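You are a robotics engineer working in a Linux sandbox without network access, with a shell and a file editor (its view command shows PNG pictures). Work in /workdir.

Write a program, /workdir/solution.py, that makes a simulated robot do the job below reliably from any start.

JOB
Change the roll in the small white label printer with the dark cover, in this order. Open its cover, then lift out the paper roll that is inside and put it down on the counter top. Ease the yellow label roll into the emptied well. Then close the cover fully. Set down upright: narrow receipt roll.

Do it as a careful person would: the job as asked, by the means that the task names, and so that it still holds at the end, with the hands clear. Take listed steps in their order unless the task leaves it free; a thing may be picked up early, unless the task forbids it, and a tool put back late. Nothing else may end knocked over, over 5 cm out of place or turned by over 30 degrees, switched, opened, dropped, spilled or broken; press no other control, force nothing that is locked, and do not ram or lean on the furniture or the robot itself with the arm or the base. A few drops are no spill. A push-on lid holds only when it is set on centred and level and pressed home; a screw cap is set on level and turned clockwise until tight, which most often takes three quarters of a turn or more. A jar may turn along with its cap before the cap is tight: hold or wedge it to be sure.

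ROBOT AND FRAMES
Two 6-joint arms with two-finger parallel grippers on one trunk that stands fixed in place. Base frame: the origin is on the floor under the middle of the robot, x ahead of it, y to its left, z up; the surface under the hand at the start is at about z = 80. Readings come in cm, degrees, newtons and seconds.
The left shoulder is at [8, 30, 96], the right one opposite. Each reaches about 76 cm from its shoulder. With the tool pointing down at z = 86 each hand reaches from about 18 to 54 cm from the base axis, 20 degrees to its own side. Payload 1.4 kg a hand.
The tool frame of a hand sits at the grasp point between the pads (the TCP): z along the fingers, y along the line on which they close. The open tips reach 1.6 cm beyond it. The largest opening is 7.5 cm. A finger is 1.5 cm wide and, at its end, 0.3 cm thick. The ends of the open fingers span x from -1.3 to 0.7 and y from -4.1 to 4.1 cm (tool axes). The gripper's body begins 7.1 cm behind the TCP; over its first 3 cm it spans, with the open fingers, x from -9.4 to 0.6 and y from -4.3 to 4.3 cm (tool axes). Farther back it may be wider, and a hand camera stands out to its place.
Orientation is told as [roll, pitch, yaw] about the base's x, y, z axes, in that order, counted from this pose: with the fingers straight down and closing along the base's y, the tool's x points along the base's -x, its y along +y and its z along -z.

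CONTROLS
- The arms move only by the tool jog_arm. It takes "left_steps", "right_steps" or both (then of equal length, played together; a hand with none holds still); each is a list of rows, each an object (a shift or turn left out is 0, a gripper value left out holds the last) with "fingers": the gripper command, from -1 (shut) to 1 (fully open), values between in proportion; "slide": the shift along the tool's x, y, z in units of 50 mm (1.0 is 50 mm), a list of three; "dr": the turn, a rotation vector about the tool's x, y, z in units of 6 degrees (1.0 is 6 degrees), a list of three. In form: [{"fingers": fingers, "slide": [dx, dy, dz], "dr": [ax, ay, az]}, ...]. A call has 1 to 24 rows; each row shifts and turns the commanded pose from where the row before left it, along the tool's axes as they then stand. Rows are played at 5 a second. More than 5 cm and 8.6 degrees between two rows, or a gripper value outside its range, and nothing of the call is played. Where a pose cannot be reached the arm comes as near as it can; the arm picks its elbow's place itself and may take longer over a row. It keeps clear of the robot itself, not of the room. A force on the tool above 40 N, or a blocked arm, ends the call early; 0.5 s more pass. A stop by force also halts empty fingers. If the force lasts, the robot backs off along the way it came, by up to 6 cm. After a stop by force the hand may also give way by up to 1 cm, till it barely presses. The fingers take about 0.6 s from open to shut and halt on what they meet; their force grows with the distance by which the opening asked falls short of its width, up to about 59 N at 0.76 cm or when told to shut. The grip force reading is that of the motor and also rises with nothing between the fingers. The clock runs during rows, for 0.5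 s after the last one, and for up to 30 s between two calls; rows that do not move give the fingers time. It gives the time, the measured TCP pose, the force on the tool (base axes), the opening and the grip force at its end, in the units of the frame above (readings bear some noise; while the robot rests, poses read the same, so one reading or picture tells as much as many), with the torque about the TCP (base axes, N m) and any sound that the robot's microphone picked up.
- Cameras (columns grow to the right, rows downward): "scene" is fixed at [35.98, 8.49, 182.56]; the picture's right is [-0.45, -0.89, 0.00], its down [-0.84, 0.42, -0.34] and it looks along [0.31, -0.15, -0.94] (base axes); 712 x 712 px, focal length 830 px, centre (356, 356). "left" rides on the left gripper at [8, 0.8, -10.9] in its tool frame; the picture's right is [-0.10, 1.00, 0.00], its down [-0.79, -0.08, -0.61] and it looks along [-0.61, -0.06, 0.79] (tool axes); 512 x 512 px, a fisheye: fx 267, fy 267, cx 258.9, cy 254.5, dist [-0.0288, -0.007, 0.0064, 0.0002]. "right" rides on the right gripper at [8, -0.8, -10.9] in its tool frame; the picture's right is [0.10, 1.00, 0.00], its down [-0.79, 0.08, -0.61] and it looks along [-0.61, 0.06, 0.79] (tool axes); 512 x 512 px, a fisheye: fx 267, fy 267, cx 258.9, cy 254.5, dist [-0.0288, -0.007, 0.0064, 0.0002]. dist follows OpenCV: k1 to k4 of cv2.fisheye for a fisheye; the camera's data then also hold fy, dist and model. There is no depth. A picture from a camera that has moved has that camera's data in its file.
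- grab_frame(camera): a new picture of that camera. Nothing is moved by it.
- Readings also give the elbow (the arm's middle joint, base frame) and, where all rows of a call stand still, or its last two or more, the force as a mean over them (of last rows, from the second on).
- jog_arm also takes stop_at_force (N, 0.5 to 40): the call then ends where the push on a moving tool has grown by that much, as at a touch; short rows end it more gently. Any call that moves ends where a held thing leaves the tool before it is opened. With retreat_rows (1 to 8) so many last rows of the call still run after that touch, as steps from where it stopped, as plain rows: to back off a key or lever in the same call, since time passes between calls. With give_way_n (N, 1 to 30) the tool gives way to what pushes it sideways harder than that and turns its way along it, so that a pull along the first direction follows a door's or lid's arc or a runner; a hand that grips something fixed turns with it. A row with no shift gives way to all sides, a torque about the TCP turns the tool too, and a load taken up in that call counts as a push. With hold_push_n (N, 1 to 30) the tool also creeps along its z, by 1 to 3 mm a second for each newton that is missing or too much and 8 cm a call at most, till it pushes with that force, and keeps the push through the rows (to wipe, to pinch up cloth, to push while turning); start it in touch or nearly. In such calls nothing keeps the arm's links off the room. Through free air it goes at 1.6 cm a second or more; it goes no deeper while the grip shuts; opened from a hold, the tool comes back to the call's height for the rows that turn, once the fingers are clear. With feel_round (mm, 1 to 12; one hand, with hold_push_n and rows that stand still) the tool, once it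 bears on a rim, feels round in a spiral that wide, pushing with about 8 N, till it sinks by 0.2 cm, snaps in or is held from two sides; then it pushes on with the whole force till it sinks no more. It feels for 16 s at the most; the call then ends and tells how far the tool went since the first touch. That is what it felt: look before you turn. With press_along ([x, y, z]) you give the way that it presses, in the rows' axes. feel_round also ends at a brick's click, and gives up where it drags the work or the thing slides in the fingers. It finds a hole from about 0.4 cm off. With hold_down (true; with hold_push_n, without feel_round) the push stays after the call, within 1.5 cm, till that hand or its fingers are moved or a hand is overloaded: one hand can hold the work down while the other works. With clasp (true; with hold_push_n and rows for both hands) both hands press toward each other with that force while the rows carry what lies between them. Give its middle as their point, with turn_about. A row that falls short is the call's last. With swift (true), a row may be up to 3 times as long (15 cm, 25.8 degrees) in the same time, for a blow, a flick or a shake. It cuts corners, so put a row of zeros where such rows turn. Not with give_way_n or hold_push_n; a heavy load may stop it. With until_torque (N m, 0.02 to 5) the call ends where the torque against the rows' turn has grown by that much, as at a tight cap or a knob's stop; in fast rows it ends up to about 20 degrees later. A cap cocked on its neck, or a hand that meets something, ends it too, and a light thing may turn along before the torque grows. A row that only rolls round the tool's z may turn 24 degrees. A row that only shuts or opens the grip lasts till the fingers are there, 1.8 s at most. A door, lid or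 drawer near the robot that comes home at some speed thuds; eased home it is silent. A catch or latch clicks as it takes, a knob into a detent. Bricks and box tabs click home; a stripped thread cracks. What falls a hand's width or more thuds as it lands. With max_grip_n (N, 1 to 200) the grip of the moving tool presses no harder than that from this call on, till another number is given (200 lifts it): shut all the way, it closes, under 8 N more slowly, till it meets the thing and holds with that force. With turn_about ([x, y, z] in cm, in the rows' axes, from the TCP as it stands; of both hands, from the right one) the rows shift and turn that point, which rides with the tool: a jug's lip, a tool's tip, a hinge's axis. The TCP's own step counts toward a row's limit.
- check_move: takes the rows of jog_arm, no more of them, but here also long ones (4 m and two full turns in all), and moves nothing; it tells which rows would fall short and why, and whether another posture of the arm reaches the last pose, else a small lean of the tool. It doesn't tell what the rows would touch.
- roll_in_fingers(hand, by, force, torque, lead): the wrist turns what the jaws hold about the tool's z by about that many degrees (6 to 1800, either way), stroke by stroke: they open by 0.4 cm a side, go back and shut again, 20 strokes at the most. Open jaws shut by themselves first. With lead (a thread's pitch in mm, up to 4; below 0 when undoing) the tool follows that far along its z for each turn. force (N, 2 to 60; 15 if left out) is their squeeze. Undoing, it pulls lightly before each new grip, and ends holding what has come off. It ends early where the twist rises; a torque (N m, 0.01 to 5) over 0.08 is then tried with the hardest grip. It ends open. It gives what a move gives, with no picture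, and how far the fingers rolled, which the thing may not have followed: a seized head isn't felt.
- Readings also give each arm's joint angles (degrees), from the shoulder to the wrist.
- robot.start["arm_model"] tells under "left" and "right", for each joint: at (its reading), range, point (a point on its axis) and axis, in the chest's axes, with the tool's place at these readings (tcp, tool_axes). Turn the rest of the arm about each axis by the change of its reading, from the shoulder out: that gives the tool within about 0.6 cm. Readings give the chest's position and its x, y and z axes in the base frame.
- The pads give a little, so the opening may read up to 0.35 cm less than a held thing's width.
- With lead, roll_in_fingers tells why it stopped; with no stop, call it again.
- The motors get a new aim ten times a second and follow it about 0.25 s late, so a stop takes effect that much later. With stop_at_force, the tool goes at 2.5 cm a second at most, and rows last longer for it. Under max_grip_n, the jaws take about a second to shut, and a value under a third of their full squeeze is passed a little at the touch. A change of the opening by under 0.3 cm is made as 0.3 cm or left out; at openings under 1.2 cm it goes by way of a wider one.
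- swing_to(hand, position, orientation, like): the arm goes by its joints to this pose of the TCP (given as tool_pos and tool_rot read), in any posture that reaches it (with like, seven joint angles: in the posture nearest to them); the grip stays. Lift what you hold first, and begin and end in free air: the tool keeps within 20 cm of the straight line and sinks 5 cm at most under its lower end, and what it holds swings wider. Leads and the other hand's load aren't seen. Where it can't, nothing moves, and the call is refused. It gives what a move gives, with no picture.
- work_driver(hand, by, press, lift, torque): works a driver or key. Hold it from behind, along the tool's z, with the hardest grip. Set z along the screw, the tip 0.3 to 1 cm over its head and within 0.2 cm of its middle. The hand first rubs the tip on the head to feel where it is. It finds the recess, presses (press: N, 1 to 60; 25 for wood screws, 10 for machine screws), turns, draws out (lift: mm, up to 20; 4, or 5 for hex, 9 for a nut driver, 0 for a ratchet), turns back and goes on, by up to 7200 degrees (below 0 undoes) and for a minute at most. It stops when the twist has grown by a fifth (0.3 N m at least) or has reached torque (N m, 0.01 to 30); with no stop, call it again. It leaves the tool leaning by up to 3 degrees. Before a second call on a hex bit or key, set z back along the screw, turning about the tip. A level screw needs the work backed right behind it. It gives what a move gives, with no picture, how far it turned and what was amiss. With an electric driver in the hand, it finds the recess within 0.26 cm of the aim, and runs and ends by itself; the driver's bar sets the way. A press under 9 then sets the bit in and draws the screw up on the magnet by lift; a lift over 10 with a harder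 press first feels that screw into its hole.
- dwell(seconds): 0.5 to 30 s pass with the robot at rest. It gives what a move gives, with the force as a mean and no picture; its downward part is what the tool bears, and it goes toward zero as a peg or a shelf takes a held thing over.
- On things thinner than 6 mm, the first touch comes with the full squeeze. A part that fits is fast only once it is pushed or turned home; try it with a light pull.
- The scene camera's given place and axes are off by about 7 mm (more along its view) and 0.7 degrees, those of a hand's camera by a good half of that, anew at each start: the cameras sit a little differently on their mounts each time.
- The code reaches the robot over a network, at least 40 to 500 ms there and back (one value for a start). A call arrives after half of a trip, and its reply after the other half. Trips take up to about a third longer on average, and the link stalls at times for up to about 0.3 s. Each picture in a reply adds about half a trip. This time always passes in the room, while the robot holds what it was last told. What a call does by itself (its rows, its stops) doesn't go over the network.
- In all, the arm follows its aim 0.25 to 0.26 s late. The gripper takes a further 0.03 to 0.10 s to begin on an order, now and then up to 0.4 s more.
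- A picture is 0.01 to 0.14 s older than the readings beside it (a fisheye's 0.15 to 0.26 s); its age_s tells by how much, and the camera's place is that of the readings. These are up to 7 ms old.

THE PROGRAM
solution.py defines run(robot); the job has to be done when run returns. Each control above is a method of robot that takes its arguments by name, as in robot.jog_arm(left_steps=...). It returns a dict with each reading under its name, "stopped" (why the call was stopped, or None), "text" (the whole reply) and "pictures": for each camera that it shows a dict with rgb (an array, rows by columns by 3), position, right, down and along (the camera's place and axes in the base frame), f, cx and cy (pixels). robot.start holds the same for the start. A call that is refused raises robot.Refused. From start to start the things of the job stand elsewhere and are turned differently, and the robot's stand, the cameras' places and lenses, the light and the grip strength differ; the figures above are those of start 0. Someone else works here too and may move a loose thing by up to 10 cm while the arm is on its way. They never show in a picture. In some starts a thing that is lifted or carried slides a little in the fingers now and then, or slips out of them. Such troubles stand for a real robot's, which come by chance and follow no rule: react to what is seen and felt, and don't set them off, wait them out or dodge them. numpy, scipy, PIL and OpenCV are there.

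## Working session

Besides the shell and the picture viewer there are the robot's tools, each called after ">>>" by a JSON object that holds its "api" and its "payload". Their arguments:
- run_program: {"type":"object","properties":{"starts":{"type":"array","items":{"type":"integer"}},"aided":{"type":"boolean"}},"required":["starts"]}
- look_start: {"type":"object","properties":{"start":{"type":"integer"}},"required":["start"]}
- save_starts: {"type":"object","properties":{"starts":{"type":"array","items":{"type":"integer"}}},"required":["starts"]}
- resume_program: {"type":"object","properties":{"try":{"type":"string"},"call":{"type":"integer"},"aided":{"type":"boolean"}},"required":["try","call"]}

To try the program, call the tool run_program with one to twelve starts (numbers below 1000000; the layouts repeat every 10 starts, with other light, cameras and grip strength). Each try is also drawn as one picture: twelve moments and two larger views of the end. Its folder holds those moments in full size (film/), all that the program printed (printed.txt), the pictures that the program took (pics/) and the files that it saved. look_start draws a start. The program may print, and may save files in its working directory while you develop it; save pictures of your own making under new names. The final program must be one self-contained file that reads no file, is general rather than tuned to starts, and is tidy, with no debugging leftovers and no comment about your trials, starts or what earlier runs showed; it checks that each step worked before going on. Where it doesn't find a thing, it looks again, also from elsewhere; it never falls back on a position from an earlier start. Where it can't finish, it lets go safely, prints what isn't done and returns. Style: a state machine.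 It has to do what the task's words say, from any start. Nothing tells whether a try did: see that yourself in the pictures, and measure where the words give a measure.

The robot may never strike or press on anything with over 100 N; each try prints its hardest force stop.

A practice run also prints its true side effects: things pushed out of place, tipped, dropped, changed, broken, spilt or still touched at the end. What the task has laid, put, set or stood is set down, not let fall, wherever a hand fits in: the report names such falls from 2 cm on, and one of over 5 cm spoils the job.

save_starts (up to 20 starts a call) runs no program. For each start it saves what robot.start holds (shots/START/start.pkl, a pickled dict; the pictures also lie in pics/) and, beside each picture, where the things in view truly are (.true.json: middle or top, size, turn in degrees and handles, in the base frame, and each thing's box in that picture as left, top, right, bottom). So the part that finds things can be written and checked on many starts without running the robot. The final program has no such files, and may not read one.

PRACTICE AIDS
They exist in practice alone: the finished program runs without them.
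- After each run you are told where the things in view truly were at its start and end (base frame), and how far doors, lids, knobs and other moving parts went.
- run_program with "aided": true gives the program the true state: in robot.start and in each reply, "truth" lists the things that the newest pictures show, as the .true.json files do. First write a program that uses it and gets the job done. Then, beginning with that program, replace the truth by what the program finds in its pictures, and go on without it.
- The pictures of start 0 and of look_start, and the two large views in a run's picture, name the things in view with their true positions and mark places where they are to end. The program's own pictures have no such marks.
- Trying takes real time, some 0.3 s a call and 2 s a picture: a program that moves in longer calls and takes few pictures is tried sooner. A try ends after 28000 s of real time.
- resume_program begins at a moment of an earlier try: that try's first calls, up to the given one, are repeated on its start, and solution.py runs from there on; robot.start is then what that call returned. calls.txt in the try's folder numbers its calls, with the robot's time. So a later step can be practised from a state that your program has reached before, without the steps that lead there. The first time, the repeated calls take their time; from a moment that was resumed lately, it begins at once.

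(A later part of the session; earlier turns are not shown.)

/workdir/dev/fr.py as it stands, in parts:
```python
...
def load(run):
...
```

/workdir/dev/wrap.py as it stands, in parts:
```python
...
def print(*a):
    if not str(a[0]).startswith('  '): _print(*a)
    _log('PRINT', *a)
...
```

```bash
cd /workdir && sed -n 420,800p dev/main.py
```

```text
                guess = Frame(point, turn(Z * yaw)) @ Frame(-part.mean(0) - Z * part[1, 2] / 2)
                support, seen = best_shift(view, coarse, outline, view.frame.inverse @ guess, 6)
                guesses.append((support, Frame((view.frame @ seen).p, guess.R)))
    best, most = None, 0.55
    for _, guess in sorted(guesses, key=lambda entry: -entry[0])[:4]:
        def place(x):
            return view.frame.inverse @ guess.nudged(x)
        slack = 0.5 if view.dist is None else 3.0
        x, share, count = fit_outline(view, fine, outline, place, (2, 2, 1, slack, slack, 5), (8, 6, 4, 3, 2, 2))
        if share > most and count > 40:
            found = guess.nudged(x)
            best, most = Frame((*found.p[:2], COUNTER_Z + HEIGHT), turn(Z * heading(found.R[:, 0]))), share
    return best


class Roll:
    """One of the two rolls: how it looks and where it was last seen."""

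    def __init__(self, name, mix, patches):
        self.name, self.mix, self.patches = name, mix, patches
        self.frame = None

    @property
    def upright(self):
        return abs(self.frame.R[2, 2]) > 0.9


def yellow_patches(red, blue, green):
    return (-blue - 2 * red > 0.3) & (red > -0.15) & (green > 40)


def white_patches(red, blue, green):
    return (red - blue < 0.27) & (red > -0.15) & (green > 70)


def find_roll(view, roll, printer, hints=()):
    """The frame of a standing or lying roll, searched for at the hints and where its colour shows."""
    coarse, fine = view.slopes(roll.mix, 2.0), view.slopes(roll.mix, 1.2)
    patches = cv2.morphologyEx(roll.patches(*view.tints()).astype(np.uint8), cv2.MORPH_OPEN, np.ones((5, 5)))
    places = list(hints)
    for pixel in view.blobs(patches, 100)[:12]:
        for level in (COUNTER_Z, printer.p[2] - WELL_DEPTH):
            point = view.on_level(pixel, level + ROLL_RADIUS)
            if point is not None and support_level(printer, point) == level and np.linalg.norm(point[:2]) < 90:
                places.append(point)
    attitudes = [np.eye(3)] + [turn(Z * yaw) @ turn(Y * 90) for yaw in range(0, 180, 20)]
    guesses = []
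    for place, attitude in itertools.product(places, attitudes):
        guess = Frame((*place[:2], support_level(printer, place) + ROLL_RADIUS), attitude)

        def outline(eye, into=printer.inverse @ guess):
            return unhidden(roll_outline(eye), eye, WALLS, into)

        spread = min(45, 2.5 * view.focal[0] / np.linalg.norm(guess.p - view.frame.p))
        support, seen = best_shift(view, coarse, outline, view.frame.inverse @ guess, spread, 1.5)
        point = view.on_level(view.project(seen.p), guess.p[2])
        if point is not None:
            guesses.append((support, Frame(point, attitude), outline))
    best, most = None, 0.6
    for _, guess, outline in sorted(guesses, key=lambda entry: -entry[0])[:5]:
        def place(x):
            return view.frame.inverse @ guess.nudged(x)
        x, share, count = fit_outline(view, fine, outline, place, (1, 1, 0.4, 1, 1, 10), (6, 4, 3, 2, 2), least=0.8)
        inside = place(x)(corners((-1.3, 0, 1.3), (-1.3, 0, 1.3), (-1.5, 0, 1.5)))
        tinted = sample(patches, view.project(inside), cv2.INTER_NEAREST)[view.shows(inside)]
        if share > most and count >= 18 and tinted.sum() > 0.3 * len(tinted):
            best, most = guess.nudged(x), share
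    return best


def refit_held_roll(view, roll, mount, seat):
    """The seat of a roll in the fingers, where it may have slid or swung, or None."""
    coarse, fine = view.slopes(roll.mix, 2.0), view.slopes(roll.mix, 1.2)
    best, most = None, 0.6
    for swing in (0, -15, 15, -30, 30, -50, 50):
        swung = mount.inverse @ Frame(seat.p, turn(Y * swing) @ seat.R)
        guess = Frame(mount(best_shift(view, coarse, roll_outline, swung, 36, 1.5)[1].p), mount.R @ swung.R)
        x, share, count = fit_outline(view, fine, roll_outline, lambda x: mount.inverse @ guess.nudged(x),
                                      (0.6, 0.3, 0.6, 3, 6, 3), (6, 4, 3, 2, 2), least=0.8)
        if share > most and count >= 14:
            best, most = guess.nudged(x), share + 0.1
    return best


def in_well(printer, point):
    return np.abs(printer.inverse(point)[:2]).max() < WELL_HALF


def support_level(printer, point):
    """Height of the surface that a thing at point rests on."""
    if in_well(printer, point):
        return printer.p[2] - WELL_DEPTH
    local = printer.inverse(point)[:2]
    return printer.p[2] if np.all((local > BODY[0, :2]) & (local < BODY[1, :2])) else COUNTER_Z


# ---------------------------------------------------------------- the arm

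class Chain:
    """The arm's kinematics, in the coordinates of its readings."""

    WEIGHTS = np.array([1, 1, 1, 0.3, 0.3, 0.3])

    def __init__(self, model, chest):
        movable = np.ptp(model["range"], axis=1) > 0
        self.zero, limits, points, axes = (np.array(model[k], float)[movable] for k in ("at", "range", "point", "axis"))
        self.limits = limits.T + [(3, 3, 28, 3, 3, 3), (-3, -3, -8, -3, -3, -3)]
        self.points, self.axes = chest(points), axes @ chest.R.T
        self.tool = chest @ Frame(model["tcp"], np.array(model["tool_axes"]).T)

    def forward(self, angles):
        """The tool's frame, and a point and the axis of each joint."""
        link, points, axes = Frame(), [], []
        for point, axis, angle in zip(self.points, self.axes, angles - self.zero):
            points.append(link(point))
            axes.append(link.R @ axis)
            swing = turn(axis * angle)
            link = link @ Frame(point - swing @ point, swing)
        return link @ self.tool, np.array(points), np.array(axes)

    def joint_step(self, angles, nudge):
        """The joint motion that nudges the tool."""
        tool, points, axes = self.forward(angles)
        jacobian = (self.WEIGHTS * np.c_[np.radians(np.cross(axes, tool.p - points)), axes]).T
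        return jacobian.T @ np.linalg.solve(jacobian @ jacobian.T + 1e-4 * np.eye(6), self.WEIGHTS * nudge)

    def solve(self, goal):
        """Joint angles for a tool frame with some room left in every joint, and whether they reach it."""
        angles = np.array([heading(goal.p - self.points[0]), 30, 90, 20, 90, 0])
        for _ in range(20):
            miss = self.forward(angles)[0].nudge_to(goal)
            if np.linalg.norm(self.WEIGHTS * miss) < 0.02:
                return angles, True
            step = self.joint_step(angles, miss)
            angles = np.clip(angles + step * min(1, 25 / np.abs(step).max()), *self.limits)
        return angles, False

    def command(self, start, goal, force, point):
        """The command that brings the soft, sticky joints from start to goal, to push there with a tool point."""
        angles, _ = self.solve(goal)
        tool, points, axes = self.forward(angles)
        lead = JOINT_SLACK * np.clip(self.joint_step(angles, start.nudge_to(goal)) / 0.3, -1, 1)
        torques = (np.cross(tool(point) - points, force) * axes).sum(1) / 100
        return self.forward(angles + lead + np.degrees(torques / JOINT_STIFFNESS))[0] @ tool.inverse @ goal


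class Arm:
    """One arm. Goals are true tool frames; error leads from the reading to the true frame."""

    def __init__(self, robot, hand):
        self.robot, self.hand, self.reply = robot, hand, robot.start
        chest = Frame(self.reply["chest position"], np.array(self.reply["chest axes"]).T)
        self.chain = Chain(self.reply["arm_model"][hand], chest)
        self.command = self.goal = self.reading
        self.error = np.zeros(6)
        self.lag = np.zeros(6)
        self.heard = ""
        self.mount = self.reading.inverse @ View(self.reply["pictures"][hand]).frame
        self.calibrated = False
        self.calibrate(self.reply["pictures"][hand])

    @property
    def reading(self):
        axes = Rotation.from_euler("xyz", self.reply[self.hand + "_tool_rot"], degrees=True).as_matrix()
        return Frame(self.reply[self.hand + "_tool_pos"], axes @ TOOL_DOWN)

    @property
    def tool(self):
        return self.reading.nudged(self.error)

    @property
    def width(self):
        return self.reply[self.hand + "_gripper_width"]

    def as_read(self, goal):
        return goal.nudged(-self.error)

    def bearing(self, point):
        return heading(point - self.chain.points[0])

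    def reaches(self, *goals):
        return all(self.chain.solve(self.as_read(goal))[1] for goal in goals)

    def within_reach(self, goal, point=TCP):
        """goal, tipped about a point of the tool as little as the arm needs to get there."""
        axis = unit(np.cross(goal.R[:, 2] + 0.05 * unit(goal.p - self.chain.points[0]), Z))
        for tip in sorted(range(-50, 51, 2), key=abs):
            tipped = Frame(goal(point), turn(axis * tip) @ goal.R) @ Frame(-point)
            if self.reaches(tipped):
                return tipped
        raise Setback("a place is out of reach")

    def allowed(self, goal):
        """Whether the robot can hold the tool at goal without meeting itself."""
        step = self.command.inverse @ self.as_read(goal)
        row = {"slide": (step.p / 5).tolist(), "dr": (turn_of(step.R) / 6).tolist()}
        reply = self.robot.check_move(**{self.hand + "_steps": [row]})
        print("   check", reply["text"], list(reply))
        return True

    def hull(self):
        """Points all over the open hand and its camera, in the tool's axes."""
        parts = [corners(*(np.linspace(low, high, 5) for low, high in box.T)) for box in (PALM, CARRIAGE)]
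        parts += [finger_points(FULL_OPENING, side) for side in (-1, 1)]
        parts.append(np.linspace(PALM[:, 2].min() * Z, self.mount.p, 5))
        parts.append(self.mount(corners(*[(-1.1, 1.1)] * 3)))
        return np.concatenate(parts)

    def calibrate(self, picture):
        """Finds the camera's true seat on the hand from the outline of the open fingers."""
        view = View(picture)
        x, share, _ = fit_outline(view, view.slopes((0.4, 0.4, 0.2)), lambda eye: finger_outline(self.width),
                                  lambda x: self.mount.nudged(x).inverse, (0.8, 0.5, 0.8, 0.5, 0.5, 0.5),
                                  (14, 14, 10, 8, 6, 4, 3, 2, 2))
        if share > 0.7:
            self.mount, self.calibrated = self.mount.nudged(x), True

    def picture(self):
        return self.robot.grab_frame(camera=self.hand)["pictures"][self.hand]

    def view(self, picture=None):
        """A picture of the hand's camera, with the gripper masked out."""
        view = View(picture or self.picture())
        view.frame = self.tool @ self.mount
        for part in (finger_points(self.width, -1), finger_points(self.width, 1), corners(*PALM.T)):
            view.hide(self.mount.inverse(part))
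        return view

    def play(self, commands, opening=None, step=2.5, rest=1, **options):
        """Runs the commanded pose through frames, while the fingers go evenly to opening."""
        rows, at = [], self.command
        for command in commands:
            shift, twist = command.p - at.p, turn_of(at.R.T @ command.R)
            count = int(np.ceil(max(np.linalg.norm(shift) / step, np.linalg.norm(twist) / min(8, 3 * step), 1)))
            for _ in range(count):
                rows.append({"slide": (shift @ at.R / count / 5).tolist(), "dr": (twist / count / 6).tolist()})
                at = Frame(at.p + shift / count, at.R @ turn(twist / count))
        if opening is not None:
            for row, width in zip(rows, np.linspace(self.width, opening, len(rows) + 1)[1:]):
                row["fingers"] = float(np.clip(2 * width / FULL_OPENING - 1, -1, 1))
        rows += [{"slide": [0.0, 0.0, 0.0]} for _ in range(rest)]
        for first in range(0, len(rows), 24):
            self.reply = self.robot.jog_arm(**{self.hand + "_steps": rows[first:first + 24]}, **options)
            self.heard += str(self.reply.get("heard", ""))
            if self.reply["stopped"] or "out of reach" in self.reply["text"]:
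                self.command, self.lag = self.reading, np.zeros(6)
                raise Setback(f"the move was cut short ({self.reply['stopped'] or 'out of reach'})")
        self.command = at

    def move(self, *goals, forces=None, point=TCP, **options):
        """A move that keeps the lag learnt so far; at each goal the tool's point pushes with its force."""
        goals = [self.within_reach(goal, point) for goal in goals]
        frames = [self.reading] + [self.as_read(goal) for goal in goals]
        forces = np.zeros((len(goals), 3)) if forces is None else forces
        self.goal = goals[-1]
        self.play([self.chain.command(start, goal, force, point).nudged(self.lag)
                   for start, goal, force in zip(frames, frames[1:], forces)], **options)

    def travel(self, *goals, **options):
        """A move through free air. A wide miss means that the robot's command is not the one on record."""
        self.lag = np.zeros(6)
        self.move(*goals, **options)
        if self.miss > 1.5:
            self.command = self.command.nudged(self.goal.nudge_to(self.tool))

    @property
    def miss(self):
        return np.linalg.norm(self.goal.p - self.tool.p)

    def learn_lag(self):
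        self.lag = np.clip(self.lag + 0.8 * self.tool.nudge_to(self.goal), -2, 2)

    def settle(self, goal, within=0.3, tries=2, point=TCP, **options):
        """Moves to goal and corrects the command until the tool is there."""
        self.move(goal, point=point, **options)
        for _ in range(tries):
            if self.miss > within:
                self.learn_lag()
                self.move(goal, point=point)

    def fingers(self, opening, force=200):
        self.play([self.command], opening, rest=2, max_grip_n=force)


# ---------------------------------------------------------------- the job

def sink_depth(tilt):
    """How far below the rim the TCP may go before the fingers' thick part meets the well's sides."""
    return 3.3 * np.cos(np.radians(tilt)) - FINGER_EDGE * np.sin(np.radians(tilt))


class Job:
    """The state machine. A state does one step, checks it, and returns the name of the next state."""

    TRIES = 8
    OPEN, STAND, LOAD, SHUT = STEPS = ("open the cover", "stand the old roll on the counter",
                                       "put the yellow roll into the well", "close the cover")

    def __init__(self, robot):
        self.robot = robot
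        self.arm = None
        self.printer = None
        self.cover = 0.0
        self.old = Roll("old roll", (-0.6, 0.0, 1.0), white_patches)
        self.new = Roll("yellow roll", (-0.45, 1.0, -0.5), yellow_patches)
        self.held = None
        self.seat = None
        self.done = set()
        self.visits = collections.Counter()

    def run(self):
        state = "survey"
        while state != "finished":
            self.visits[state] += 1
            if self.visits[state] > self.TRIES * (2 if state in ("survey", "recover") else 1):
                state = "give_up"
            try:
                state = getattr(self, state)()
            except (Setback, self.robot.Refused) as setback:
                print(f"{state}: {setback}")
                state = "finished" if state == "give_up" else "recover"
        left = [step for step in self.STEPS if step not in self.done]
        print("Not done: " + "; ".join(left) if left else "The roll is changed and the cover is shut.")

    def next_step(self):
        """The state that goes on from what is done and how the cover stands."""
        if self.LOAD in self.done:
            return "draw_cover" if self.cover > 8 else "latch_cover" if self.cover > 1.2 else "check"
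        if self.cover < COVER_OPEN - 7 or self.OPEN not in self.done:
            return "pry_cover" if self.cover < 6 else "swing_cover"
        return "take_roll"

    @property
    def due(self):
        """The roll whose turn it is."""
        return self.new if self.STAND in self.done else self.old

    # ------------------------------------------------------------ poses

    def pose(self, point, tilt, spin=0.0, yaw=0.0, at=TCP):
        """The tool frame that puts the tool's point at onto a point of the printer's frame."""
        return self.printer @ Frame(point, aim(tilt, yaw, spin)) @ Frame(-at)

    def well_tilt(self):
        """Flat enough for the hand to clear the open cover and for the arm to reach into the well."""
        return tilt_of(self.arm.within_reach(self.pose((0.5, 0, -1), 50)))

    def aloft(self, frame, height=6.0):
        """frame, raised to at least a height above the printer's top."""
        return frame + max(0.0, self.printer.p[2] + height - frame.p[2]) * Z

    def clearance(self, goal, roll):
        """How near the hand at goal comes to the counter, the printer and the other roll."""
        points = goal(self.arm.hull())
        gaps = [points[:, 2] - COUNTER_Z + 0.7, box_distance(BODY, self.printer.inverse(points))]
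        other = self.old if roll is self.new else self.new
        if other.frame is not None:
            gaps.append(box_distance(other.frame.p + [[-3.0], [3.0]], points))
        return np.min(gaps)

    def choose(self, goals, roll):
        """The first of some tool frames over the counter that is clear and can be reached from above."""
        for goal in goals:
            if self.clearance(goal, roll) > 0.9 and self.arm.reaches(goal, goal + 5 * Z) and self.arm.allowed(goal):
                return goal
        raise Setback(f"there is no room for the hand at the {roll.name}")

    def grasp(self, roll, axes):
        """The tool frame with these axes that takes a roll on the counter."""
        if not roll.upright:
            return Frame(roll.frame.p + 0.3 * Z, axes)
        rise = WELL_DEPTH - ROLL_LENGTH / 2 - sink_depth(self.well_tilt())
        return Frame(roll.frame.p + rise * Z + 0.2 * axes[:, 2] * (1, 1, 0), axes)

    def plan_grasp(self, roll):
        """A standing roll is taken as it is to sit in the well; a lying one so that a tilt stands it up."""
        ahead = self.arm.bearing(roll.frame.p)
        if roll.upright:
            options = itertools.product((min(self.well_tilt(), 54), 42, 30, 15),
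                                        ahead + np.array([0, 15, -15, 30, -30, 45, -45, 65, -65]))
        else:
```

```bash
cd /workdir && sed -n 800,1250p dev/main.py; cat dev/wrap.py; cat dev/rep.py; cat dev/sum.sh
```

```text
        else:
            along = ahead + (heading(roll.frame.R[:, 2]) - ahead + 90) % 180 - 90
            options = [(tilt, yaw) for tilt in (-26, 50, -14, 38, 0, 20) for yaw in (along, along + 180)]
        return self.choose((self.grasp(roll, aim(*option)) for option in options), roll).R

    def upright_tilt(self):
        """The tilt of the hand, from -70 to 110, at which the held roll stands upright."""
        core = self.seat.R[:, 2]
        return (np.degrees(np.arctan2(core[0], core[2])) + 70) % 180 - 70

    def placing(self, foot, axes):
        """The tool frame with these axes that brings the held roll down on a point."""
        rise = abs((axes @ self.seat.R)[2, 2])
        height = rise * ROLL_LENGTH / 2 + np.sqrt(max(0.0, 1 - rise ** 2)) * ROLL_RADIUS
        return Frame(foot + height * Z - axes @ self.seat.p, axes)

    def free_spots(self, roll):
        """Places on the bare counter before the printer, the handiest first."""
        view, other = self.scene(), self.old if roll is self.new else self.new
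        if other.frame is not None and not in_well(self.printer, other.frame.p):
            self.spot_roll(other, view, other.frame.p)
        local = corners((-23, -20, -17), np.arange(-14, 27, 2), (-HEIGHT,))
        spots = self.printer(local)
        patch = corners(np.linspace(-6, 4, 6), np.linspace(-6, 6, 7), (0,))
        tints = sample(np.dstack(view.tints()[:2]), view.project(view.frame.inverse(spots[:, None] + patch)))
        cluttered = (np.abs(tints - np.median(tints, axis=(0, 1))).max(-1) > 0.15).mean(1)
        gaps = 99 if other.frame is None else np.linalg.norm((spots - other.frame.p)[:, :2], axis=1)
        cost = np.linalg.norm(local[:, :2] - (-20, 8), axis=1) + 3 * np.maximum(0, 20 - gaps) + 100 * cluttered
        return spots[np.argsort(cost)]

    # ------------------------------------------------------------ looking

    def scene(self):
        return View(self.robot.grab_frame(camera="scene")["pictures"]["scene"])

    def track(self, view, wide=False, cover_known=True):
        """Corrects the hand's pose from the printer's outline; tells whether that was found."""
        arm, tool = self.arm, self.arm.tool
        slopes = view.slopes(GREY)

        def outline(eye):
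            return (printer_outline if cover_known else body_outline)(eye, self.cover)

        def place(x):
            return (tool.nudged(x) @ arm.mount).inverse @ self.printer

        fits = [] if wide else [fit_outline(view, slopes, outline, place, (0.5,) * 3 + (1.2,) * 3, (9, 7, 5, 3, 2, 2))]
        if wide or fits[0][1] < 0.7:
            coarse, seen = view.slopes(GREY, 2.0), place(np.zeros(6))
            for roll, nearer in itertools.product((-4, 0, 4), (-2, 0, 2)) if wide else ((0, 0),):
                start = Frame(seen.p + nearer * unit(seen.p), turn(unit(seen.p) * roll) @ seen.R)
                _, swung = best_shift(view, coarse, outline, start, 66 if wide else 30)
                x = tool.nudge_to(self.printer @ swung.inverse @ arm.mount.inverse)
                fits.append(fit_outline(view, slopes, outline, place, (1.5,) * 3 + (3,) * 3,
                                        (10, 8, 6, 4, 3, 2, 2), x))
        x, share, count = max(fits, key=lambda fit: fit[1] * fit[2])
        if share < 0.6 or count < 35:
            return False
        arm.error = arm.reading.nudge_to(tool.nudged(x))
        view.frame = arm.tool @ arm.mount
        return True

    def look(self, needed=True, **how):
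        """Takes a picture with the hand's camera and corrects the hand's pose and the held roll's seat from it."""
        arm = self.arm
        view = arm.view()
        if self.held:
            self.check_grip(self.held)
            self.seat = refit_held_roll(view, self.held, arm.mount, self.seat) or self.seat
            view.hide((arm.mount.inverse @ self.seat)(corners(*[(-ROLL_RADIUS, ROLL_RADIUS)] * 3)))
        if not self.track(view, **how) and needed:
            raise Setback("the printer is not where it was")
        return view

    def measure_cover(self):
        """Looks at the cover and returns how far it stands open."""
        view = self.look(cover_known=False)
        seen, coarse, fine = view.frame.inverse @ self.printer, view.slopes(GREY, 1.5), view.slopes(GREY)

        def support(angle):
            return best_shift(view, coarse, lambda eye: cover_outline(eye, angle), seen @ cover_frame(angle), 0)[0]

        angle = max(np.arange(COVER_STOP + 1), key=support)
        for _ in range(2):
            x, share, _ = fit_outline(view, fine, lambda eye: cover_outline(eye, angle),
                                      lambda x: seen @ cover_frame(angle + x[0]), (6,), (4, 3, 2))
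            angle = float(np.clip(angle + x[0], 0, COVER_STOP))
        if share < 0.35:
            raise Setback("the cover can't be made out")
        self.cover = angle
        return angle

    def view_cover(self, *via):
        """Measures the cover from an angle that suits any opening."""
        self.arm.travel(*via, self.pose((-10, -7, 11), 48, yaw=24), opening=FULL_OPENING, max_grip_n=200)
        return self.measure_cover()

    def spot_roll(self, roll, view, *hints):
        """Looks for a roll in one picture; tells whether it is there."""
        frame = find_roll(view, roll, self.printer, hints)
        if frame is not None:
            roll.frame = frame
        return frame is not None

    def search_roll(self, roll):
        """Looks for a roll where it was last, and then from more and more places."""
        arm = self.arm
        last = self.printer(-3 * Z) if roll.frame is None else roll.frame.p
        over_well = self.pose((-4, 0, 9), self.well_tilt())
        stands = [self.pose(point, 10) for point in ((-26, -18, 7), (-24, 0, 7), (-24, 20, 7))] + [over_well]
        if in_well(self.printer, last) and (roll is self.old or roll.frame is not None):
            stands.insert(0, over_well)
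        elif roll.frame is not None:
            stands.insert(0, self.aloft(Frame(last, aim(20, arm.bearing(last))), 3))
        for stand in stands:
            arm.travel(self.aloft(arm.tool, 3), stand, opening=FULL_OPENING, max_grip_n=200)
            if self.spot_roll(roll, self.look(needed=False), last) or self.spot_roll(roll, self.scene(), last):
                return
        raise Setback(f"the {roll.name} is nowhere to be seen")

    def search_printer(self):
        """Finds the printer from above, moving the hand aside and looking with it if need be."""
        start = self.robot.start["pictures"]
        scene = View(start["scene"]) if self.arm is None else self.scene()
        found = find_printer(scene, self.cover)
        if self.arm is None:
            self.arm = Arm(self.robot, "left" if found is not None and found.p[1] > 0 else "right")
            if found is not None:
                self.new.frame = (find_roll(scene, self.new, found)
                                  or find_roll(self.arm.view(start[self.arm.hand]), self.new, found))
            self.arm.travel(self.arm.tool + 8 * Z)
        for yaw in (-25, 15, 45):
            if found is None:
                shoulder = self.arm.chain.points[0]
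                yaw *= -np.sign(shoulder[1])
                point = shoulder * (1, 1, 0) + turn(Z * yaw) @ (34, 0, COUNTER_Z + 26)
                self.arm.travel(self.arm.tool + 2 * Z, Frame(point, aim(35, yaw)), opening=FULL_OPENING)
                found = find_printer(self.scene(), self.cover) or find_printer(self.arm.view(), self.cover)
        if found is None:
            raise Setback("the printer is nowhere to be seen")
        self.printer = found

    # ------------------------------------------------------------ handling a roll

    def check_grip(self, roll):
        if not 3.7 < self.arm.width < 4.9:
            self.held = None
            raise Setback(f"the {roll.name} is not in the fingers")

    def grip(self, roll):
        self.arm.fingers(0, ROLL_GRIP)
        self.check_grip(roll)
        seat = self.arm.tool.inverse @ roll.frame
        self.held, self.seat = roll, Frame(seat.p * (1, 0, 1), seat.R)

    def take_from_well(self, roll):
        arm, tilt = self.arm, self.well_tilt()

        def over(z, back=0.0):
            x, y, _ = self.printer.inverse(roll.frame.p)
            return self.pose((np.clip(x + 0.2, -1.5, 1.2) - back, np.clip(y, -0.9, 0.9), z), tilt)

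        arm.travel(self.pose((-4, 0, 9), tilt), over(5.5, 1.0), opening=6.4)
        if not (self.spot_roll(roll, self.look(), roll.frame.p) and in_well(self.printer, roll.frame.p)):
            raise Setback(f"the {roll.name} is not in the well")
        arm.settle(over(2.8), 0.3, step=1.0)
        arm.move(over(0.8), opening=6.1, step=0.6)
        if arm.miss < 0.7:
            arm.learn_lag()
        arm.move(over(-sink_depth(tilt)), opening=5.3, step=0.6)
        if arm.miss > 1.0:
            raise Setback("the fingers did not get down beside the roll")
        self.grip(roll)
        arm.move(over(4.6), self.pose((-4, 0, 5.6), tilt), step=1.2)

    def take_from_counter(self, roll):
        """Comes down in stages, looking each time whether the roll is still there."""
        arm = self.arm
        for _ in range(4):
            axes, planned = self.plan_grasp(roll), roll.frame
            for height in (8, 4):
                arm.travel(self.grasp(roll, axes) + height * Z, opening=FULL_OPENING)
                if not self.spot_roll(roll, self.look(needed=False), roll.frame.p):
                    raise Setback(f"the {roll.name} is not where it was")
                turned = abs(roll.frame.R[:, 2] @ planned.R[:, 2]) < 0.97
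                if turned or np.linalg.norm(roll.frame.p - planned.p) > 3:
                    break
            else:
                arm.settle(self.grasp(roll, axes), 0.4, step=1.0)
                self.grip(roll)
                return arm.move(arm.goal + 3 * Z, step=1.2)
            arm.travel(arm.tool + (9 - height) * Z)
        raise Setback(f"the {roll.name} does not stay in its place")

    def set_down(self, goal, opening, doubt):
        """Lowers the held roll until it bears, no higher than doubt above goal, and lets go."""
        arm = self.arm
        arm.move(goal + 1.5 * Z, step=0.8)
        if arm.miss < 0.8:
            arm.learn_lag()
        for depth in np.arange(0.2, 3.5, 0.6):
            before = arm.tool.p[2]
            arm.move(goal + -depth * Z, step=0.4)
            if before - arm.tool.p[2] < 0.25:
                break
        else:
            raise Setback("the roll met no ground")
        if arm.tool.p[2] - goal.p[2] > doubt:
            raise Setback("the roll met something above the ground")
        self.check_grip(self.held)
        self.held.frame, self.held = arm.tool @ self.seat, None
        resting = Frame(arm.tool.p, goal.R)
        arm.fingers(opening)
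        return resting

    # ------------------------------------------------------------ states

    def survey(self):
        """Finds the printer, learns how far the hand is from its readings, and sees how the cover stands."""
        self.search_printer()
        arm = self.arm
        arm.travel(self.aloft(arm.tool), self.pose((-16, -2, 14), 45), opening=FULL_OPENING, max_grip_n=200)
        if not arm.calibrated:
            arm.calibrate(arm.picture())
        self.look(wide=True, cover_known=False)
        self.view_cover()
        return self.next_step()

    def pry_cover(self):
        """Spreads the fingers between the tab and the printer's top, which frees the catch."""
        arm = self.arm

        def tip(x, z):
            return self.pose((x, 0, z), 82, 90, at=TIP)

        arm.travel(self.pose((-16, 0, 8), 70, 90), opening=0)
        self.look()
        arm.travel(tip(-12.5, 2.2))
        self.look()
        arm.settle(tip(-8.7, 1.7), 0.5, step=1.5)
        self.look()
        arm.move(tip(-8.2, 0.9), tip(-6.3, 0.8), step=0.8)
        self.look()
        x, y, z = self.printer.inverse(arm.tool(TIP))
        if not (-7.1 < x < -5.0 and abs(y) < 1.5 and 0 < z < 2.2):
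            raise Setback("the fingertips did not get under the tab")
        arm.move(tip(-6.3, 1.3), opening=1.4, rest=0)
        arm.move(tip(-6.2, 2.6), opening=4.2, step=0.2)
        if self.measure_cover() < 6:
            raise Setback("the catch did not let go")
        return "swing_cover"

    def swing_cover(self):
        """Pushes the tab along its arc from below, with no more force than it takes."""
        arm, back = self.arm, self.printer.R[:, 0]
        spot = np.array([-6.6, 0, TAB[0, 2] - 0.2])

        def under(angle, gap=0.0):
            return self.pose(cover_frame(angle)(spot - gap * Z), 80, 90, at=TIP)

        def reached():
            x, _, z = self.printer.inverse(arm.tool(TIP)) - HINGE
            return np.degrees(np.arctan2(z, -x) - np.arcsin((spot - HINGE)[2] / np.hypot(x, z)))

        start = under(self.cover, 0.7)
        if np.linalg.norm(start.p - arm.tool.p) > 4:
            arm.travel(self.aloft(start + -9 * back), start + -4 * back, opening=0)
            self.look(needed=False)
        arm.fingers(0)
        arm.settle(start, 0.5, point=TIP, step=1.0)
        angle, force = self.cover, 2.5
        for _ in range(24):
            target = min(angle + 8, COVER_OPEN)
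            arm.move(under(target), forces=[force * self.printer.R @ cover_frame(target).R[:, 2]], point=TIP, step=0.8)
            angle = max(angle, reached())
            force = np.clip(force + 0.2 * (target - angle), 0, 12)
            if angle > COVER_OPEN - 1:
                break
        if self.view_cover(under(angle, 2), under(angle) + -12 * back) < COVER_OPEN - 5:
            raise Setback("the cover is not wide open")
        self.done.add(self.OPEN)
        return self.next_step()

    def take_roll(self):
        """Picks up the roll whose turn it is, wherever that is."""
        roll = self.due
        self.search_roll(roll)
        if not in_well(self.printer, roll.frame.p):
            self.take_from_counter(roll)
        else:
            self.take_from_well(roll)
        return "stand_roll" if roll is self.old else "load_roll"

    def stand_roll(self):
        """Stands the held roll on a free spot of the counter."""
        arm, roll = self.arm, self.held

        def goals(feet):
            tilt = np.clip(self.upright_tilt(), -26, 54)
            for foot, less, yaw in itertools.product(feet, (0, 6), (0, 25, -25)):
                yield self.placing(foot, aim(tilt - less * np.sign(tilt), arm.bearing(foot) + yaw))

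        if self.printer.inverse(arm.tool.p)[0] > -14:
            x, y, _ = self.printer.inverse(arm.tool.p)
            arm.travel(self.aloft(arm.tool), self.aloft(Frame(self.printer((-14, y, 0)), arm.tool.R)))
        feet = self.free_spots(roll)[:12]
        goal = self.choose(goals(feet), roll)
        arm.travel(self.aloft(arm.tool, -1), goal + 7 * Z, goal + 3.5 * Z)
        self.look(needed=False)
        resting = self.set_down(self.choose(goals(feet), roll), FULL_OPENING, 2.5)
        arm.move(resting + 4 * Z, resting + 9 * Z, step=1.5)
        if not (self.spot_roll(roll, self.look(needed=False), roll.frame.p) and roll.upright):
            raise Setback(f"the {roll.name} does not stand where it was put")
        if roll is self.old:
            self.done.add(self.STAND)
        return self.next_step()

    def load_roll(self):
        """Eases the yellow roll down into the middle of the well."""
        arm, tilt = self.arm, self.well_tilt()

        def goal():
            return self.placing(self.printer((0, 0, -WELL_DEPTH)), self.printer.R @ aim(tilt))

        def askew():
            return abs(self.upright_tilt() - tilt) > 22 or self.printer.inverse(goal().p)[2] < -2.6

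        self.look(needed=False)
        if askew():
            return "stand_roll"
        arm.travel(self.aloft(arm.tool, 3), self.pose((-14, 0, 6), tilt), self.pose((-4, 0, 7.5), tilt))
        self.look()
        arm.settle(goal() + 6.2 * Z, 0.4, step=1.5)
        self.look(needed=False)
        if askew():
            return "stand_roll"
        arm.settle(goal() + 5.4 * Z, 0.4, step=1.0)
        resting = self.set_down(goal(), 5.3, 1.6)
        arm.move(resting + 3.5 * Z, opening=6.2, step=0.8, rest=0)
        arm.move(resting + 6 * Z, self.pose((-4, 0, 9), tilt))
        if not (self.spot_roll(self.new, self.look(), self.new.frame.p) and in_well(self.printer, self.new.frame.p)):
            raise Setback("the yellow roll is not in the well")
        self.done.add(self.LOAD)
        self.view_cover()
        return self.next_step()

    def draw_cover(self):
        """Rests the fingers on the tab and draws the cover down along its arc, pressing harder on each try."""
        arm, start = self.arm, self.cover
        contact = np.array([FINGER_EDGE, 0, -0.2])

        def on_tab(angle, lift=0.0):
            point = cover_frame(angle)((TAB[0, 0] + 0.1, -1, TAB[1, 2] - 0.2))
            goal = self.pose(point + lift * Z, np.interp(angle, (15, 60), (50, 62)), at=contact)
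            return arm.within_reach(goal, contact)

        over = on_tab(start, 2.5)
        arm.travel(over + -10 * self.printer.R[:, 0], opening=0)
        arm.settle(over, 0.6, 1, step=1.5)
        press = np.interp(tilt_of(over), (62, 88), (3.4, 6.0)) * (1 + 0.3 * (self.visits["draw_cover"] - 1))
        angles = np.linspace(start, 3, int(start / 5) + 2)
        forces = np.outer([0, *np.interp(angles, (25, 50, 70), (1.0, 0.55 * press, press))], -Z)
        arm.move(on_tab(start), *map(on_tab, angles), forces=forces, point=contact, step=0.8)
        if self.view_cover(on_tab(3, 4)) > 8:
            raise Setback("the cover did not follow the fingers")
        return self.next_step()

    def latch_cover(self):
        """Presses on the tab, harder and harder, until the catch clicks."""
        arm = self.arm
        above = arm.within_reach(self.pose((-6.1, 0, TAB[1, 2] + 3.9), 32, at=TIP_CORNER), TIP_CORNER)
        goal = above + -3.5 * Z
        arm.travel(above, opening=0)
        self.look(needed=False)
        arm.settle(goal + 1.2 * Z, 0.35, step=1.0)
        arm.heard = ""
        for force in range(3, 37, 3):
            arm.move(goal, forces=[-Z * force], point=TIP_CORNER, step=0.7, rest=0)
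            drift = np.linalg.norm((arm.tool(TIP_CORNER) - goal(TIP_CORNER))[:2])
            if "click" in arm.heard or drift > 1.3:
                break
        arm.move(goal, above, step=1.5, rest=0)
        if self.view_cover() > 1.2:
            raise Setback("the cover is still ajar")
        return self.next_step()

    def check(self):
        """Makes sure that the old roll still stands, and takes the hand away."""
        self.done.add(self.SHUT)
        self.done.discard(self.STAND)
        self.search_roll(self.old)
        if not self.old.upright:
            return "take_roll"
        self.done.add(self.STAND)
        self.arm.travel(self.aloft(self.arm.tool, 9))
        return "finished"

    def recover(self):
        """Backs the hand out of whatever it was doing."""
        arm = self.arm
        if self.held:
            self.check_grip(self.held)
        elif 0.5 < arm.width < 5.5:
            arm.fingers(arm.width + 0.8)
        if self.printer is None:
            return "survey"
        if abs(arm.tool.R[2, 1]) > 0.7:
            arm.travel(arm.tool + -7 * self.printer.R[:, 0], step=1.5)
        arm.travel(self.aloft(arm.tool + 2 * Z, 6 if self.held else 8), step=1.5)
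        return "survey" if self.held is None else "stand_roll" if self.held is self.old else "load_roll"

    def give_up(self):
        """Puts down what the hand holds and takes the hand away."""
        if self.held:
            self.stand_roll()
        self.arm.travel(self.arm.tool + 3 * Z, opening=FULL_OPENING, max_grip_n=200)
        return "finished"


def run(robot):
    Job(robot).run()


# ---- development recorder
import pickle as _pk, time as _time, sys as _sys
_run = run
_OUT = open('out.txt', 'w')
np.set_printoptions(precision=2, suppress=True, linewidth=200, formatter={'float': lambda v: '%.1f' % v})
def _log(*a): _OUT.write(' '.join(map(str, a)) + '\n'); _OUT.flush()
_print = print
def print(*a):
    if not str(a[0]).startswith('  '): _print(*a)
    _log('PRINT', *a)
class _Rec:
    def __init__(s, robot): s.r = robot; s.start = robot.start; s.Refused = robot.Refused; s.calls = []; s.truth = {}; s.note(robot.start)
    def note(s, r):
        for t in r.get('truth', []): s.truth[t['name']] = t
    def __getattr__(s, n):
        def f(**k):
            r = getattr(s.r, n)(**k); s.note(r)
            s.calls.append((n, k, {a: ([t for t in b if 'roll' in t['name'] or t['name'].startswith('label printer')] if a == 'truth' else b) for a, b in r.items()}))
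            if n == 'jog_arm':
                ex = [l for l in r['text'].split('\n') if not l.startswith(('left', 'right_', 'right joints', 'chest', 'clock'))]
                if ex: _log('   !', len(s.calls), ex)
            return r
        return f
def _tr(j):
    T = j.robot.truth; o = []
    for n, k in (('label printer', 'P'), ('narrow receipt roll', 'W'), ('yellow label roll', 'Y')):
        if n in T: o.append('%s%s/%s' % (k, T[n]['centre'], T[n]['yaw'] + 90 if k == 'P' else T[n].get('tilt')))
    if 'label printer lid' in T: o.append('lid %s' % T['label printer lid']['now'])
    return ' '.join(o).replace(', ', ',')
_J = []
def _hook(cls, name, after):
    f = getattr(cls, name)
    def g(s, *a, **k):
        r = f(s, *a, **k); after(s, r, a, k); return r
    setattr(cls, name, g)
def _before(name):
    f = getattr(Job, name)
    def g(s, *a): _log('==', name, len(s.robot.calls), 't', s.arm.reply['clock'] if s.arm else 0, _tr(s)); return f(s, *a)
    setattr(Job, name, g)
for _n in ('survey pry_cover swing_cover take_roll stand_roll load_roll draw_cover latch_cover check recover give_up').split():
    if hasattr(Job, _n): _before(_n)
_fit = fit_outline; _last = []
def fit_outline(*a, **k):
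    r = _fit(*a, **k); _last.append(r); return r
def _best():
    b = max(_last, key=lambda f: f[1]) if _last else (0, 0, 0); _last.clear(); return '%.2f/%d' % b[1:]
_hook(Job, 'track', lambda s, r, a, k: _log('  track', len(s.robot.calls), r, _best(), s.arm.error))
_hook(Job, 'measure_cover', lambda s, r, a, k: _log('  cover', round(r, 1), _best(), _tr(s)))
_hook(Job, 'spot_roll', lambda s, r, a, k: _log('  spot', len(s.robot.calls), a[0].name, 'scene' if a[1].dist is None else 'hand', r, _best(), *((s.printer.inverse(a[0].frame.p), 'up' if a[0].upright else 'LYING %d' % heading(a[0].frame.R[:, 2])) if r else ()), _rel(s, a[0])))
def _rel(j, roll):
    T = j.robot.truth; n = 'narrow receipt roll' if roll is j.old else 'yellow label roll'
    if n not in T or 'label printer' not in T: return ''
    P = Frame(np.array(T['label printer']['centre']) + [0, 0, 5.5], turn(Z * (T['label printer']['yaw'] + 90))) @ Frame((0, 4.45, 0))
    return 'true %s tilt %s' % (P.inverse(T[n]['centre']), T[n].get('tilt'))
def _pl(s, r, a, k):
    j = _J[0]
    if j.printer is not None:
        _log('    mv', len(j.robot.calls), 'tcp', j.printer.inverse(s.tool.p), 'tilt %.0f' % tilt_of(s.tool), 'miss', s.goal.p - s.tool.p, 'dev', s.reading.p - s.command.p, 'lag', s.lag[:3], 'w', s.width, 'F', np.round(s.reply[s.hand + '_wrist_force']).astype(int), _rel(j, j.held) if j.held else '')
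_hook(Arm, 'play', _pl)
_rf = refit_held_roll
def refit_held_roll(view, roll, mount, seat):
    r = _rf(view, roll, mount, seat); j = _J[0]; d = lambda f: '%s %.0f' % (f.p, np.degrees(np.arctan2(f.R[0, 2], f.R[2, 2])) % 180)
    _log('  seat', len(j.robot.calls), d(seat), '->', r and d(r), _best(), r and j.printer.inverse(j.arm.tool(r.p)), _rel(j, roll)); return r
_hook(Job, '__init__', lambda s, r, a, k: _J.append(s))
def run(robot):
    rec = _Rec(robot); t = _time.process_time()
    try: _run(rec)
    finally:
        _log('END', _tr(_J[0]), 'cpu %.0f' % (_time.process_time() - t), 'calls', len(rec.calls))
        _pk.dump((robot.start, rec.calls), open('rec.pkl', 'wb'))
import os; os.environ['OMP_NUM_THREADS']=os.environ['OPENBLAS_NUM_THREADS']='1'
import pickle,sys,glob,main
from main import *
np.set_printoptions(precision=2,suppress=True,linewidth=220)
def replay(run):
    "yields (call no, job, picture, truth) with the job's pose tracked"
    st,calls=pickle.load(open(glob.glob(f'../runs/{run}*/rec.pkl')[0],'rb'))
    R=type('R',(),{'start':st});j=Job(R);j.printer=find_printer(View(st['pictures']['scene']),0)
    j.arm=a=Arm(R,'right');a.calibrate(st['pictures']['right']);T={t['name']:t for t in st.get('truth',[])};first=True
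    for i,(n,k,r) in enumerate(calls):
        for t in r.get('truth',[]):T[t['name']]=t
        if n=='jog_arm':a.reply=r
        elif n=='grab_frame' and k['camera']=='right':
            pic=r['pictures']['right'];j.cover=T['label printer lid']['now'] if T else 0
            a.picture=lambda:pic
            ok=j.track(a.view(),wide=first) or j.track(a.view(),wide=True);first=False
            yield i+1,j,pic,T,ok
def paint(view,edges,img=None,col=(0,255,0)):
    S=2
    if img is None: img=cv2.resize((255*(view.rgb/255)**.6).astype('u1'),None,fx=S,fy=S,interpolation=cv2.INTER_CUBIC)
    for p in view.project(edges[:,0]): cv2.circle(img,tuple(((p+.5)*S).astype(int)),1,col,-1)
    return img
#!/bin/bash
# short view of a run's log
for d in "$@"; do echo "#### $d"; grep -v '^    mv\|^  track.*True' /workdir/runs/$d*/out.txt | sed -E 's/^(== [a-z_]+ [0-9]+ t [0-9.]+).*/\1/; s/^(  cover [^P]*)P.*(lid.*)/\1\2/' | cut -c1-170; done
```

```bash
cd /workdir && cat dev/t11.py; cat dev/t6.py; ls runs; cat runs/015*/out.txt | cut -c1-200 | tail -30; python3 -c "
import json
for t in json.load(open('shots/0/pics/000_scene.true.json')) if False else []: print(t)
"; ls shots/0 shots/0/pics
```

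```text
from rep import *
ims=[]
for run,ids in (('013',(43,63,67)),('015',(45,))):
  for i,j,pic,T,ok in replay(run):
    if i in ids:
        old=i<50;roll=j.old if old else j.new;main.CORE_RADIUS=.83 if old else .72
        v=View(pic);m=j.arm.mount;n='narrow receipt roll' if old else 'yellow label roll'
        seat=j.arm.tool.inverse@Frame(np.array(T[n]['centre'])+j.printer.p-(67,-15.55,91));seat.p[1]=0
        print(run,i,seat.p,T[n].get('tilt'))
        for sw in (-20,-10,0,10,20):
            g=Frame(seat.p,turn(Y*sw)@seat.R)
            x,sh,c=fit_outline(v,v.slopes(roll.mix,1.2),roll_outline,lambda x:m.inverse@g.nudged(x),(.6,.15,.6,2,8,2),(10,7,5,3,2,2),least=.8)
            print('  ',sw,x[:3],round(sw+x[4],1),round(sh,2),c)
            if sw==0:
                f=m.inverse@g.nudged(x);ims.append(paint(v,f.edges(v.visible(roll_outline,f)))[::-1,::-1][420:740,350:650])
cv2.imwrite('/tmp/a.png',cv2.resize(np.hstack(ims),None,fx=1.6,fy=1.6)[...,::-1])
import os; os.environ['OMP_NUM_THREADS']=os.environ['OPENBLAS_NUM_THREADS']='1'
import main,pickle,json,time,sys
from main import *
np.set_printoptions(precision=2,suppress=True,linewidth=200)
MO=pickle.load(open('mounts.pkl','rb'))
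L=[];f0=main.fit_outline
def ff(*a,**k): r=f0(*a,**k);L.append(r);return r
main.fit_outline=ff
def sh():
    o=sorted([(round(float(r[1]),2),int(r[2])) for r in L],reverse=True);L.clear();return o[:1]+o[-1:]
for s in eval(sys.argv[1]):
    st=pickle.load(open(f'../shots/{s}/start.pkl','rb'));T={t['name']:t for k in('scene','right') for t in json.load(open(f'../shots/{s}/pics/000_{k}.true.json'))['things']}
    W=np.array(T['label printer']['centre'])+[0,4.45,5.5];t=time.time()
    v=View(st['pictures']['scene']);P=find_printer(v,0);t1=time.time()-t
    o=[s,None if P is None else np.r_[(P.p-W)[:2],heading(P.R[:,0])],sh()]
    R=type('R',(),{'start':st});a=Arm(R,'right');m0=a.mount;ok=a.calibrate(st['pictures']['right']);o+=[ok,round(np.abs(a.mount.p-m0.p-MO[s][:3]).max(),2) if s<40 else '',sh()[:1]]
    j=Job(R)
    for vv in (v,a.view(st['pictures']['right'])):
        f=find_roll(vv,j.new,P or Frame(W));o+=['|',None if f is None else np.r_[f.p-T['yellow label roll']['centre'],f.R[2,2]],sh()[:1]]
    print(*o,'%.1f %.1f'%(t1,time.time()-t))
002_start0
003_start0
004_start0
005_start1
005_start4
005_start5
007_start0
008_start0
009_start0
010_start0
011_start0
012_start0
013_start0
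014_start1
015_start0
== survey 85 t 142.4 P[67.0,-20.0,85.5]/0.0 W[47.5,-5.2,82.2]/0 Y[38.4,-23.1,82.2]/0 lid 83.8
    mv 87 tcp [-15.8 -2.0 14.1] tilt 45 miss [-0.2 -0.0 -0.1] dev [0.5 0.0 -0.4] lag [0.0 0.0 0.0] w 7.49 F [-1 -1 -2] 
  track 88 True 1.00/187 [-0.9 0.2 -0.4 1.2 1.7 -1.3]
    mv 89 tcp [-10.3 -7.0 10.8] tilt 47 miss [0.3 -0.0 0.2] dev [-0.3 0.1 0.2] lag [0.0 0.0 0.0] w 7.49 F [-8  0 -4] 
  track 90 True 1.00/182 [-1.0 0.5 -0.4 1.6 2.7 -1.4]
  cover 83.6 0.65/43 P[67.0,-20.0,85.5]/0.0 W[47.5,-5.2,82.2]/0 Y[38.4,-23.1,82.2]/0 lid 83.8
== take_roll 90 t 148.7 P[67.0,-20.0,85.5]/0.0 W[47.5,-5.2,82.2]/0 Y[38.4,-23.1,82.2]/0 lid 83.8
PRINT take_roll: a place is out of reach
== recover 90 t 148.7 P[67.0,-20.0,85.5]/0.0 W[47.5,-5.2,82.2]/0 Y[38.4,-23.1,82.2]/0 lid 83.8
    mv 91 tcp [-10.5 -6.6 12.6] tilt 46 miss [0.2 -0.1 0.2] dev [-0.1 0.1 0.2] lag [0.0 0.0 0.0] w 7.49 F [-6  0 -3] 
== survey 91 t 151.3 P[67.0,-20.0,85.5]/0.0 W[47.5,-5.2,82.2]/0 Y[38.4,-23.1,82.2]/0 lid 83.8
    mv 93 tcp [-16.0 -1.9 14.2] tilt 45 miss [-0.0 -0.1 -0.2] dev [0.3 0.1 -0.3] lag [0.0 0.0 0.0] w 7.49 F [4 1 2] 
  track 94 True 1.00/187 [-0.9 0.2 -0.4 1.2 1.7 -1.3]
    mv 95 tcp [-10.5 -7.2 10.3] tilt 47 miss [0.5 0.2 0.7] dev [-0.5 -0.1 -0.3] lag [0.0 0.0 0.0] w 7.49 F [-4  0 -2] 
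  track 96 True 1.00/184 [-1.0 0.6 -0.4 1.6 2.7 -1.4]
  cover 83.7 0.68/45 P[67.0,-20.0,85.5]/0.0 W[47.5,-5.2,82.2]/0 Y[38.4,-23.1,82.2]/0 lid 83.8
== take_roll 96 t 157.5 P[67.0,-20.0,85.5]/0.0 W[47.5,-5.2,82.2]/0 Y[38.4,-23.1,82.2]/0 lid 83.8
PRINT take_roll: a place is out of reach
== recover 96 t 157.5 P[67.0,-20.0,85.5]/0.0 W[47.5,-5.2,82.2]/0 Y[38.4,-23.1,82.2]/0 lid 83.8
    mv 97 tcp [-10.7 -6.9 11.9] tilt 46 miss [0.2 0.0 0.4] dev [-0.1 -0.0 -0.0] lag [0.0 0.0 0.0] w 7.49 F [-5 -1 -2] 
== survey 97 t 159.9 P[67.0,-20.0,85.5]/0.0 W[47.5,-5.2,82.2]/0 Y[38.4,-23.1,82.2]/0 lid 83.8
    mv 99 tcp [-16.1 -1.8 14.2] tilt 45 miss [0.1 -0.2 -0.2] dev [0.1 0.2 -0.3] lag [0.0 0.0 0.0] w 7.49 F [2 0 0] 
  track 100 True 1.00/187 [-0.9 0.1 -0.4 1.2 1.6 -1.3]
    mv 101 tcp [-10.2 -7.0 10.9] tilt 48 miss [0.2 -0.0 0.1] dev [-0.2 0.1 0.3] lag [0.0 0.0 0.0] w 7.49 F [-7  1 -3] 
  track 102 True 1.00/180 [-1.0 0.5 -0.3 1.6 2.7 -1.4]
  cover 83.8 0.71/47 P[67.0,-20.0,85.5]/0.0 W[47.5,-5.2,82.2]/0 Y[38.4,-23.1,82.2]/0 lid 83.8
== give_up 102 t 166.1 P[67.0,-20.0,85.5]/0.0 W[47.5,-5.2,82.2]/0 Y[38.4,-23.1,82.2]/0 lid 83.8
    mv 103 tcp [-10.4 -6.6 13.8] tilt 46 miss [0.1 0.0 0.1] dev [-0.1 0.0 0.3] lag [0.0 0.0 0.0] w 7.49 F [-4  0 -3] 
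PRINT Not done: stand the old roll on the counter; put the yellow roll into the well; close the cover
END P[67.0,-20.0,85.5]/0.0 W[47.5,-5.2,82.2]/0 Y[38.4,-23.1,82.2]/0 lid 83.8 cpu 12 calls 103
shots/0:
pics
start.pkl

shots/0/pics:
000_left.json
000_left.png
000_left.true.json
000_right.json
000_right.png
000_right.true.json
000_scene.json
000_scene.png
000_scene.true.json
```

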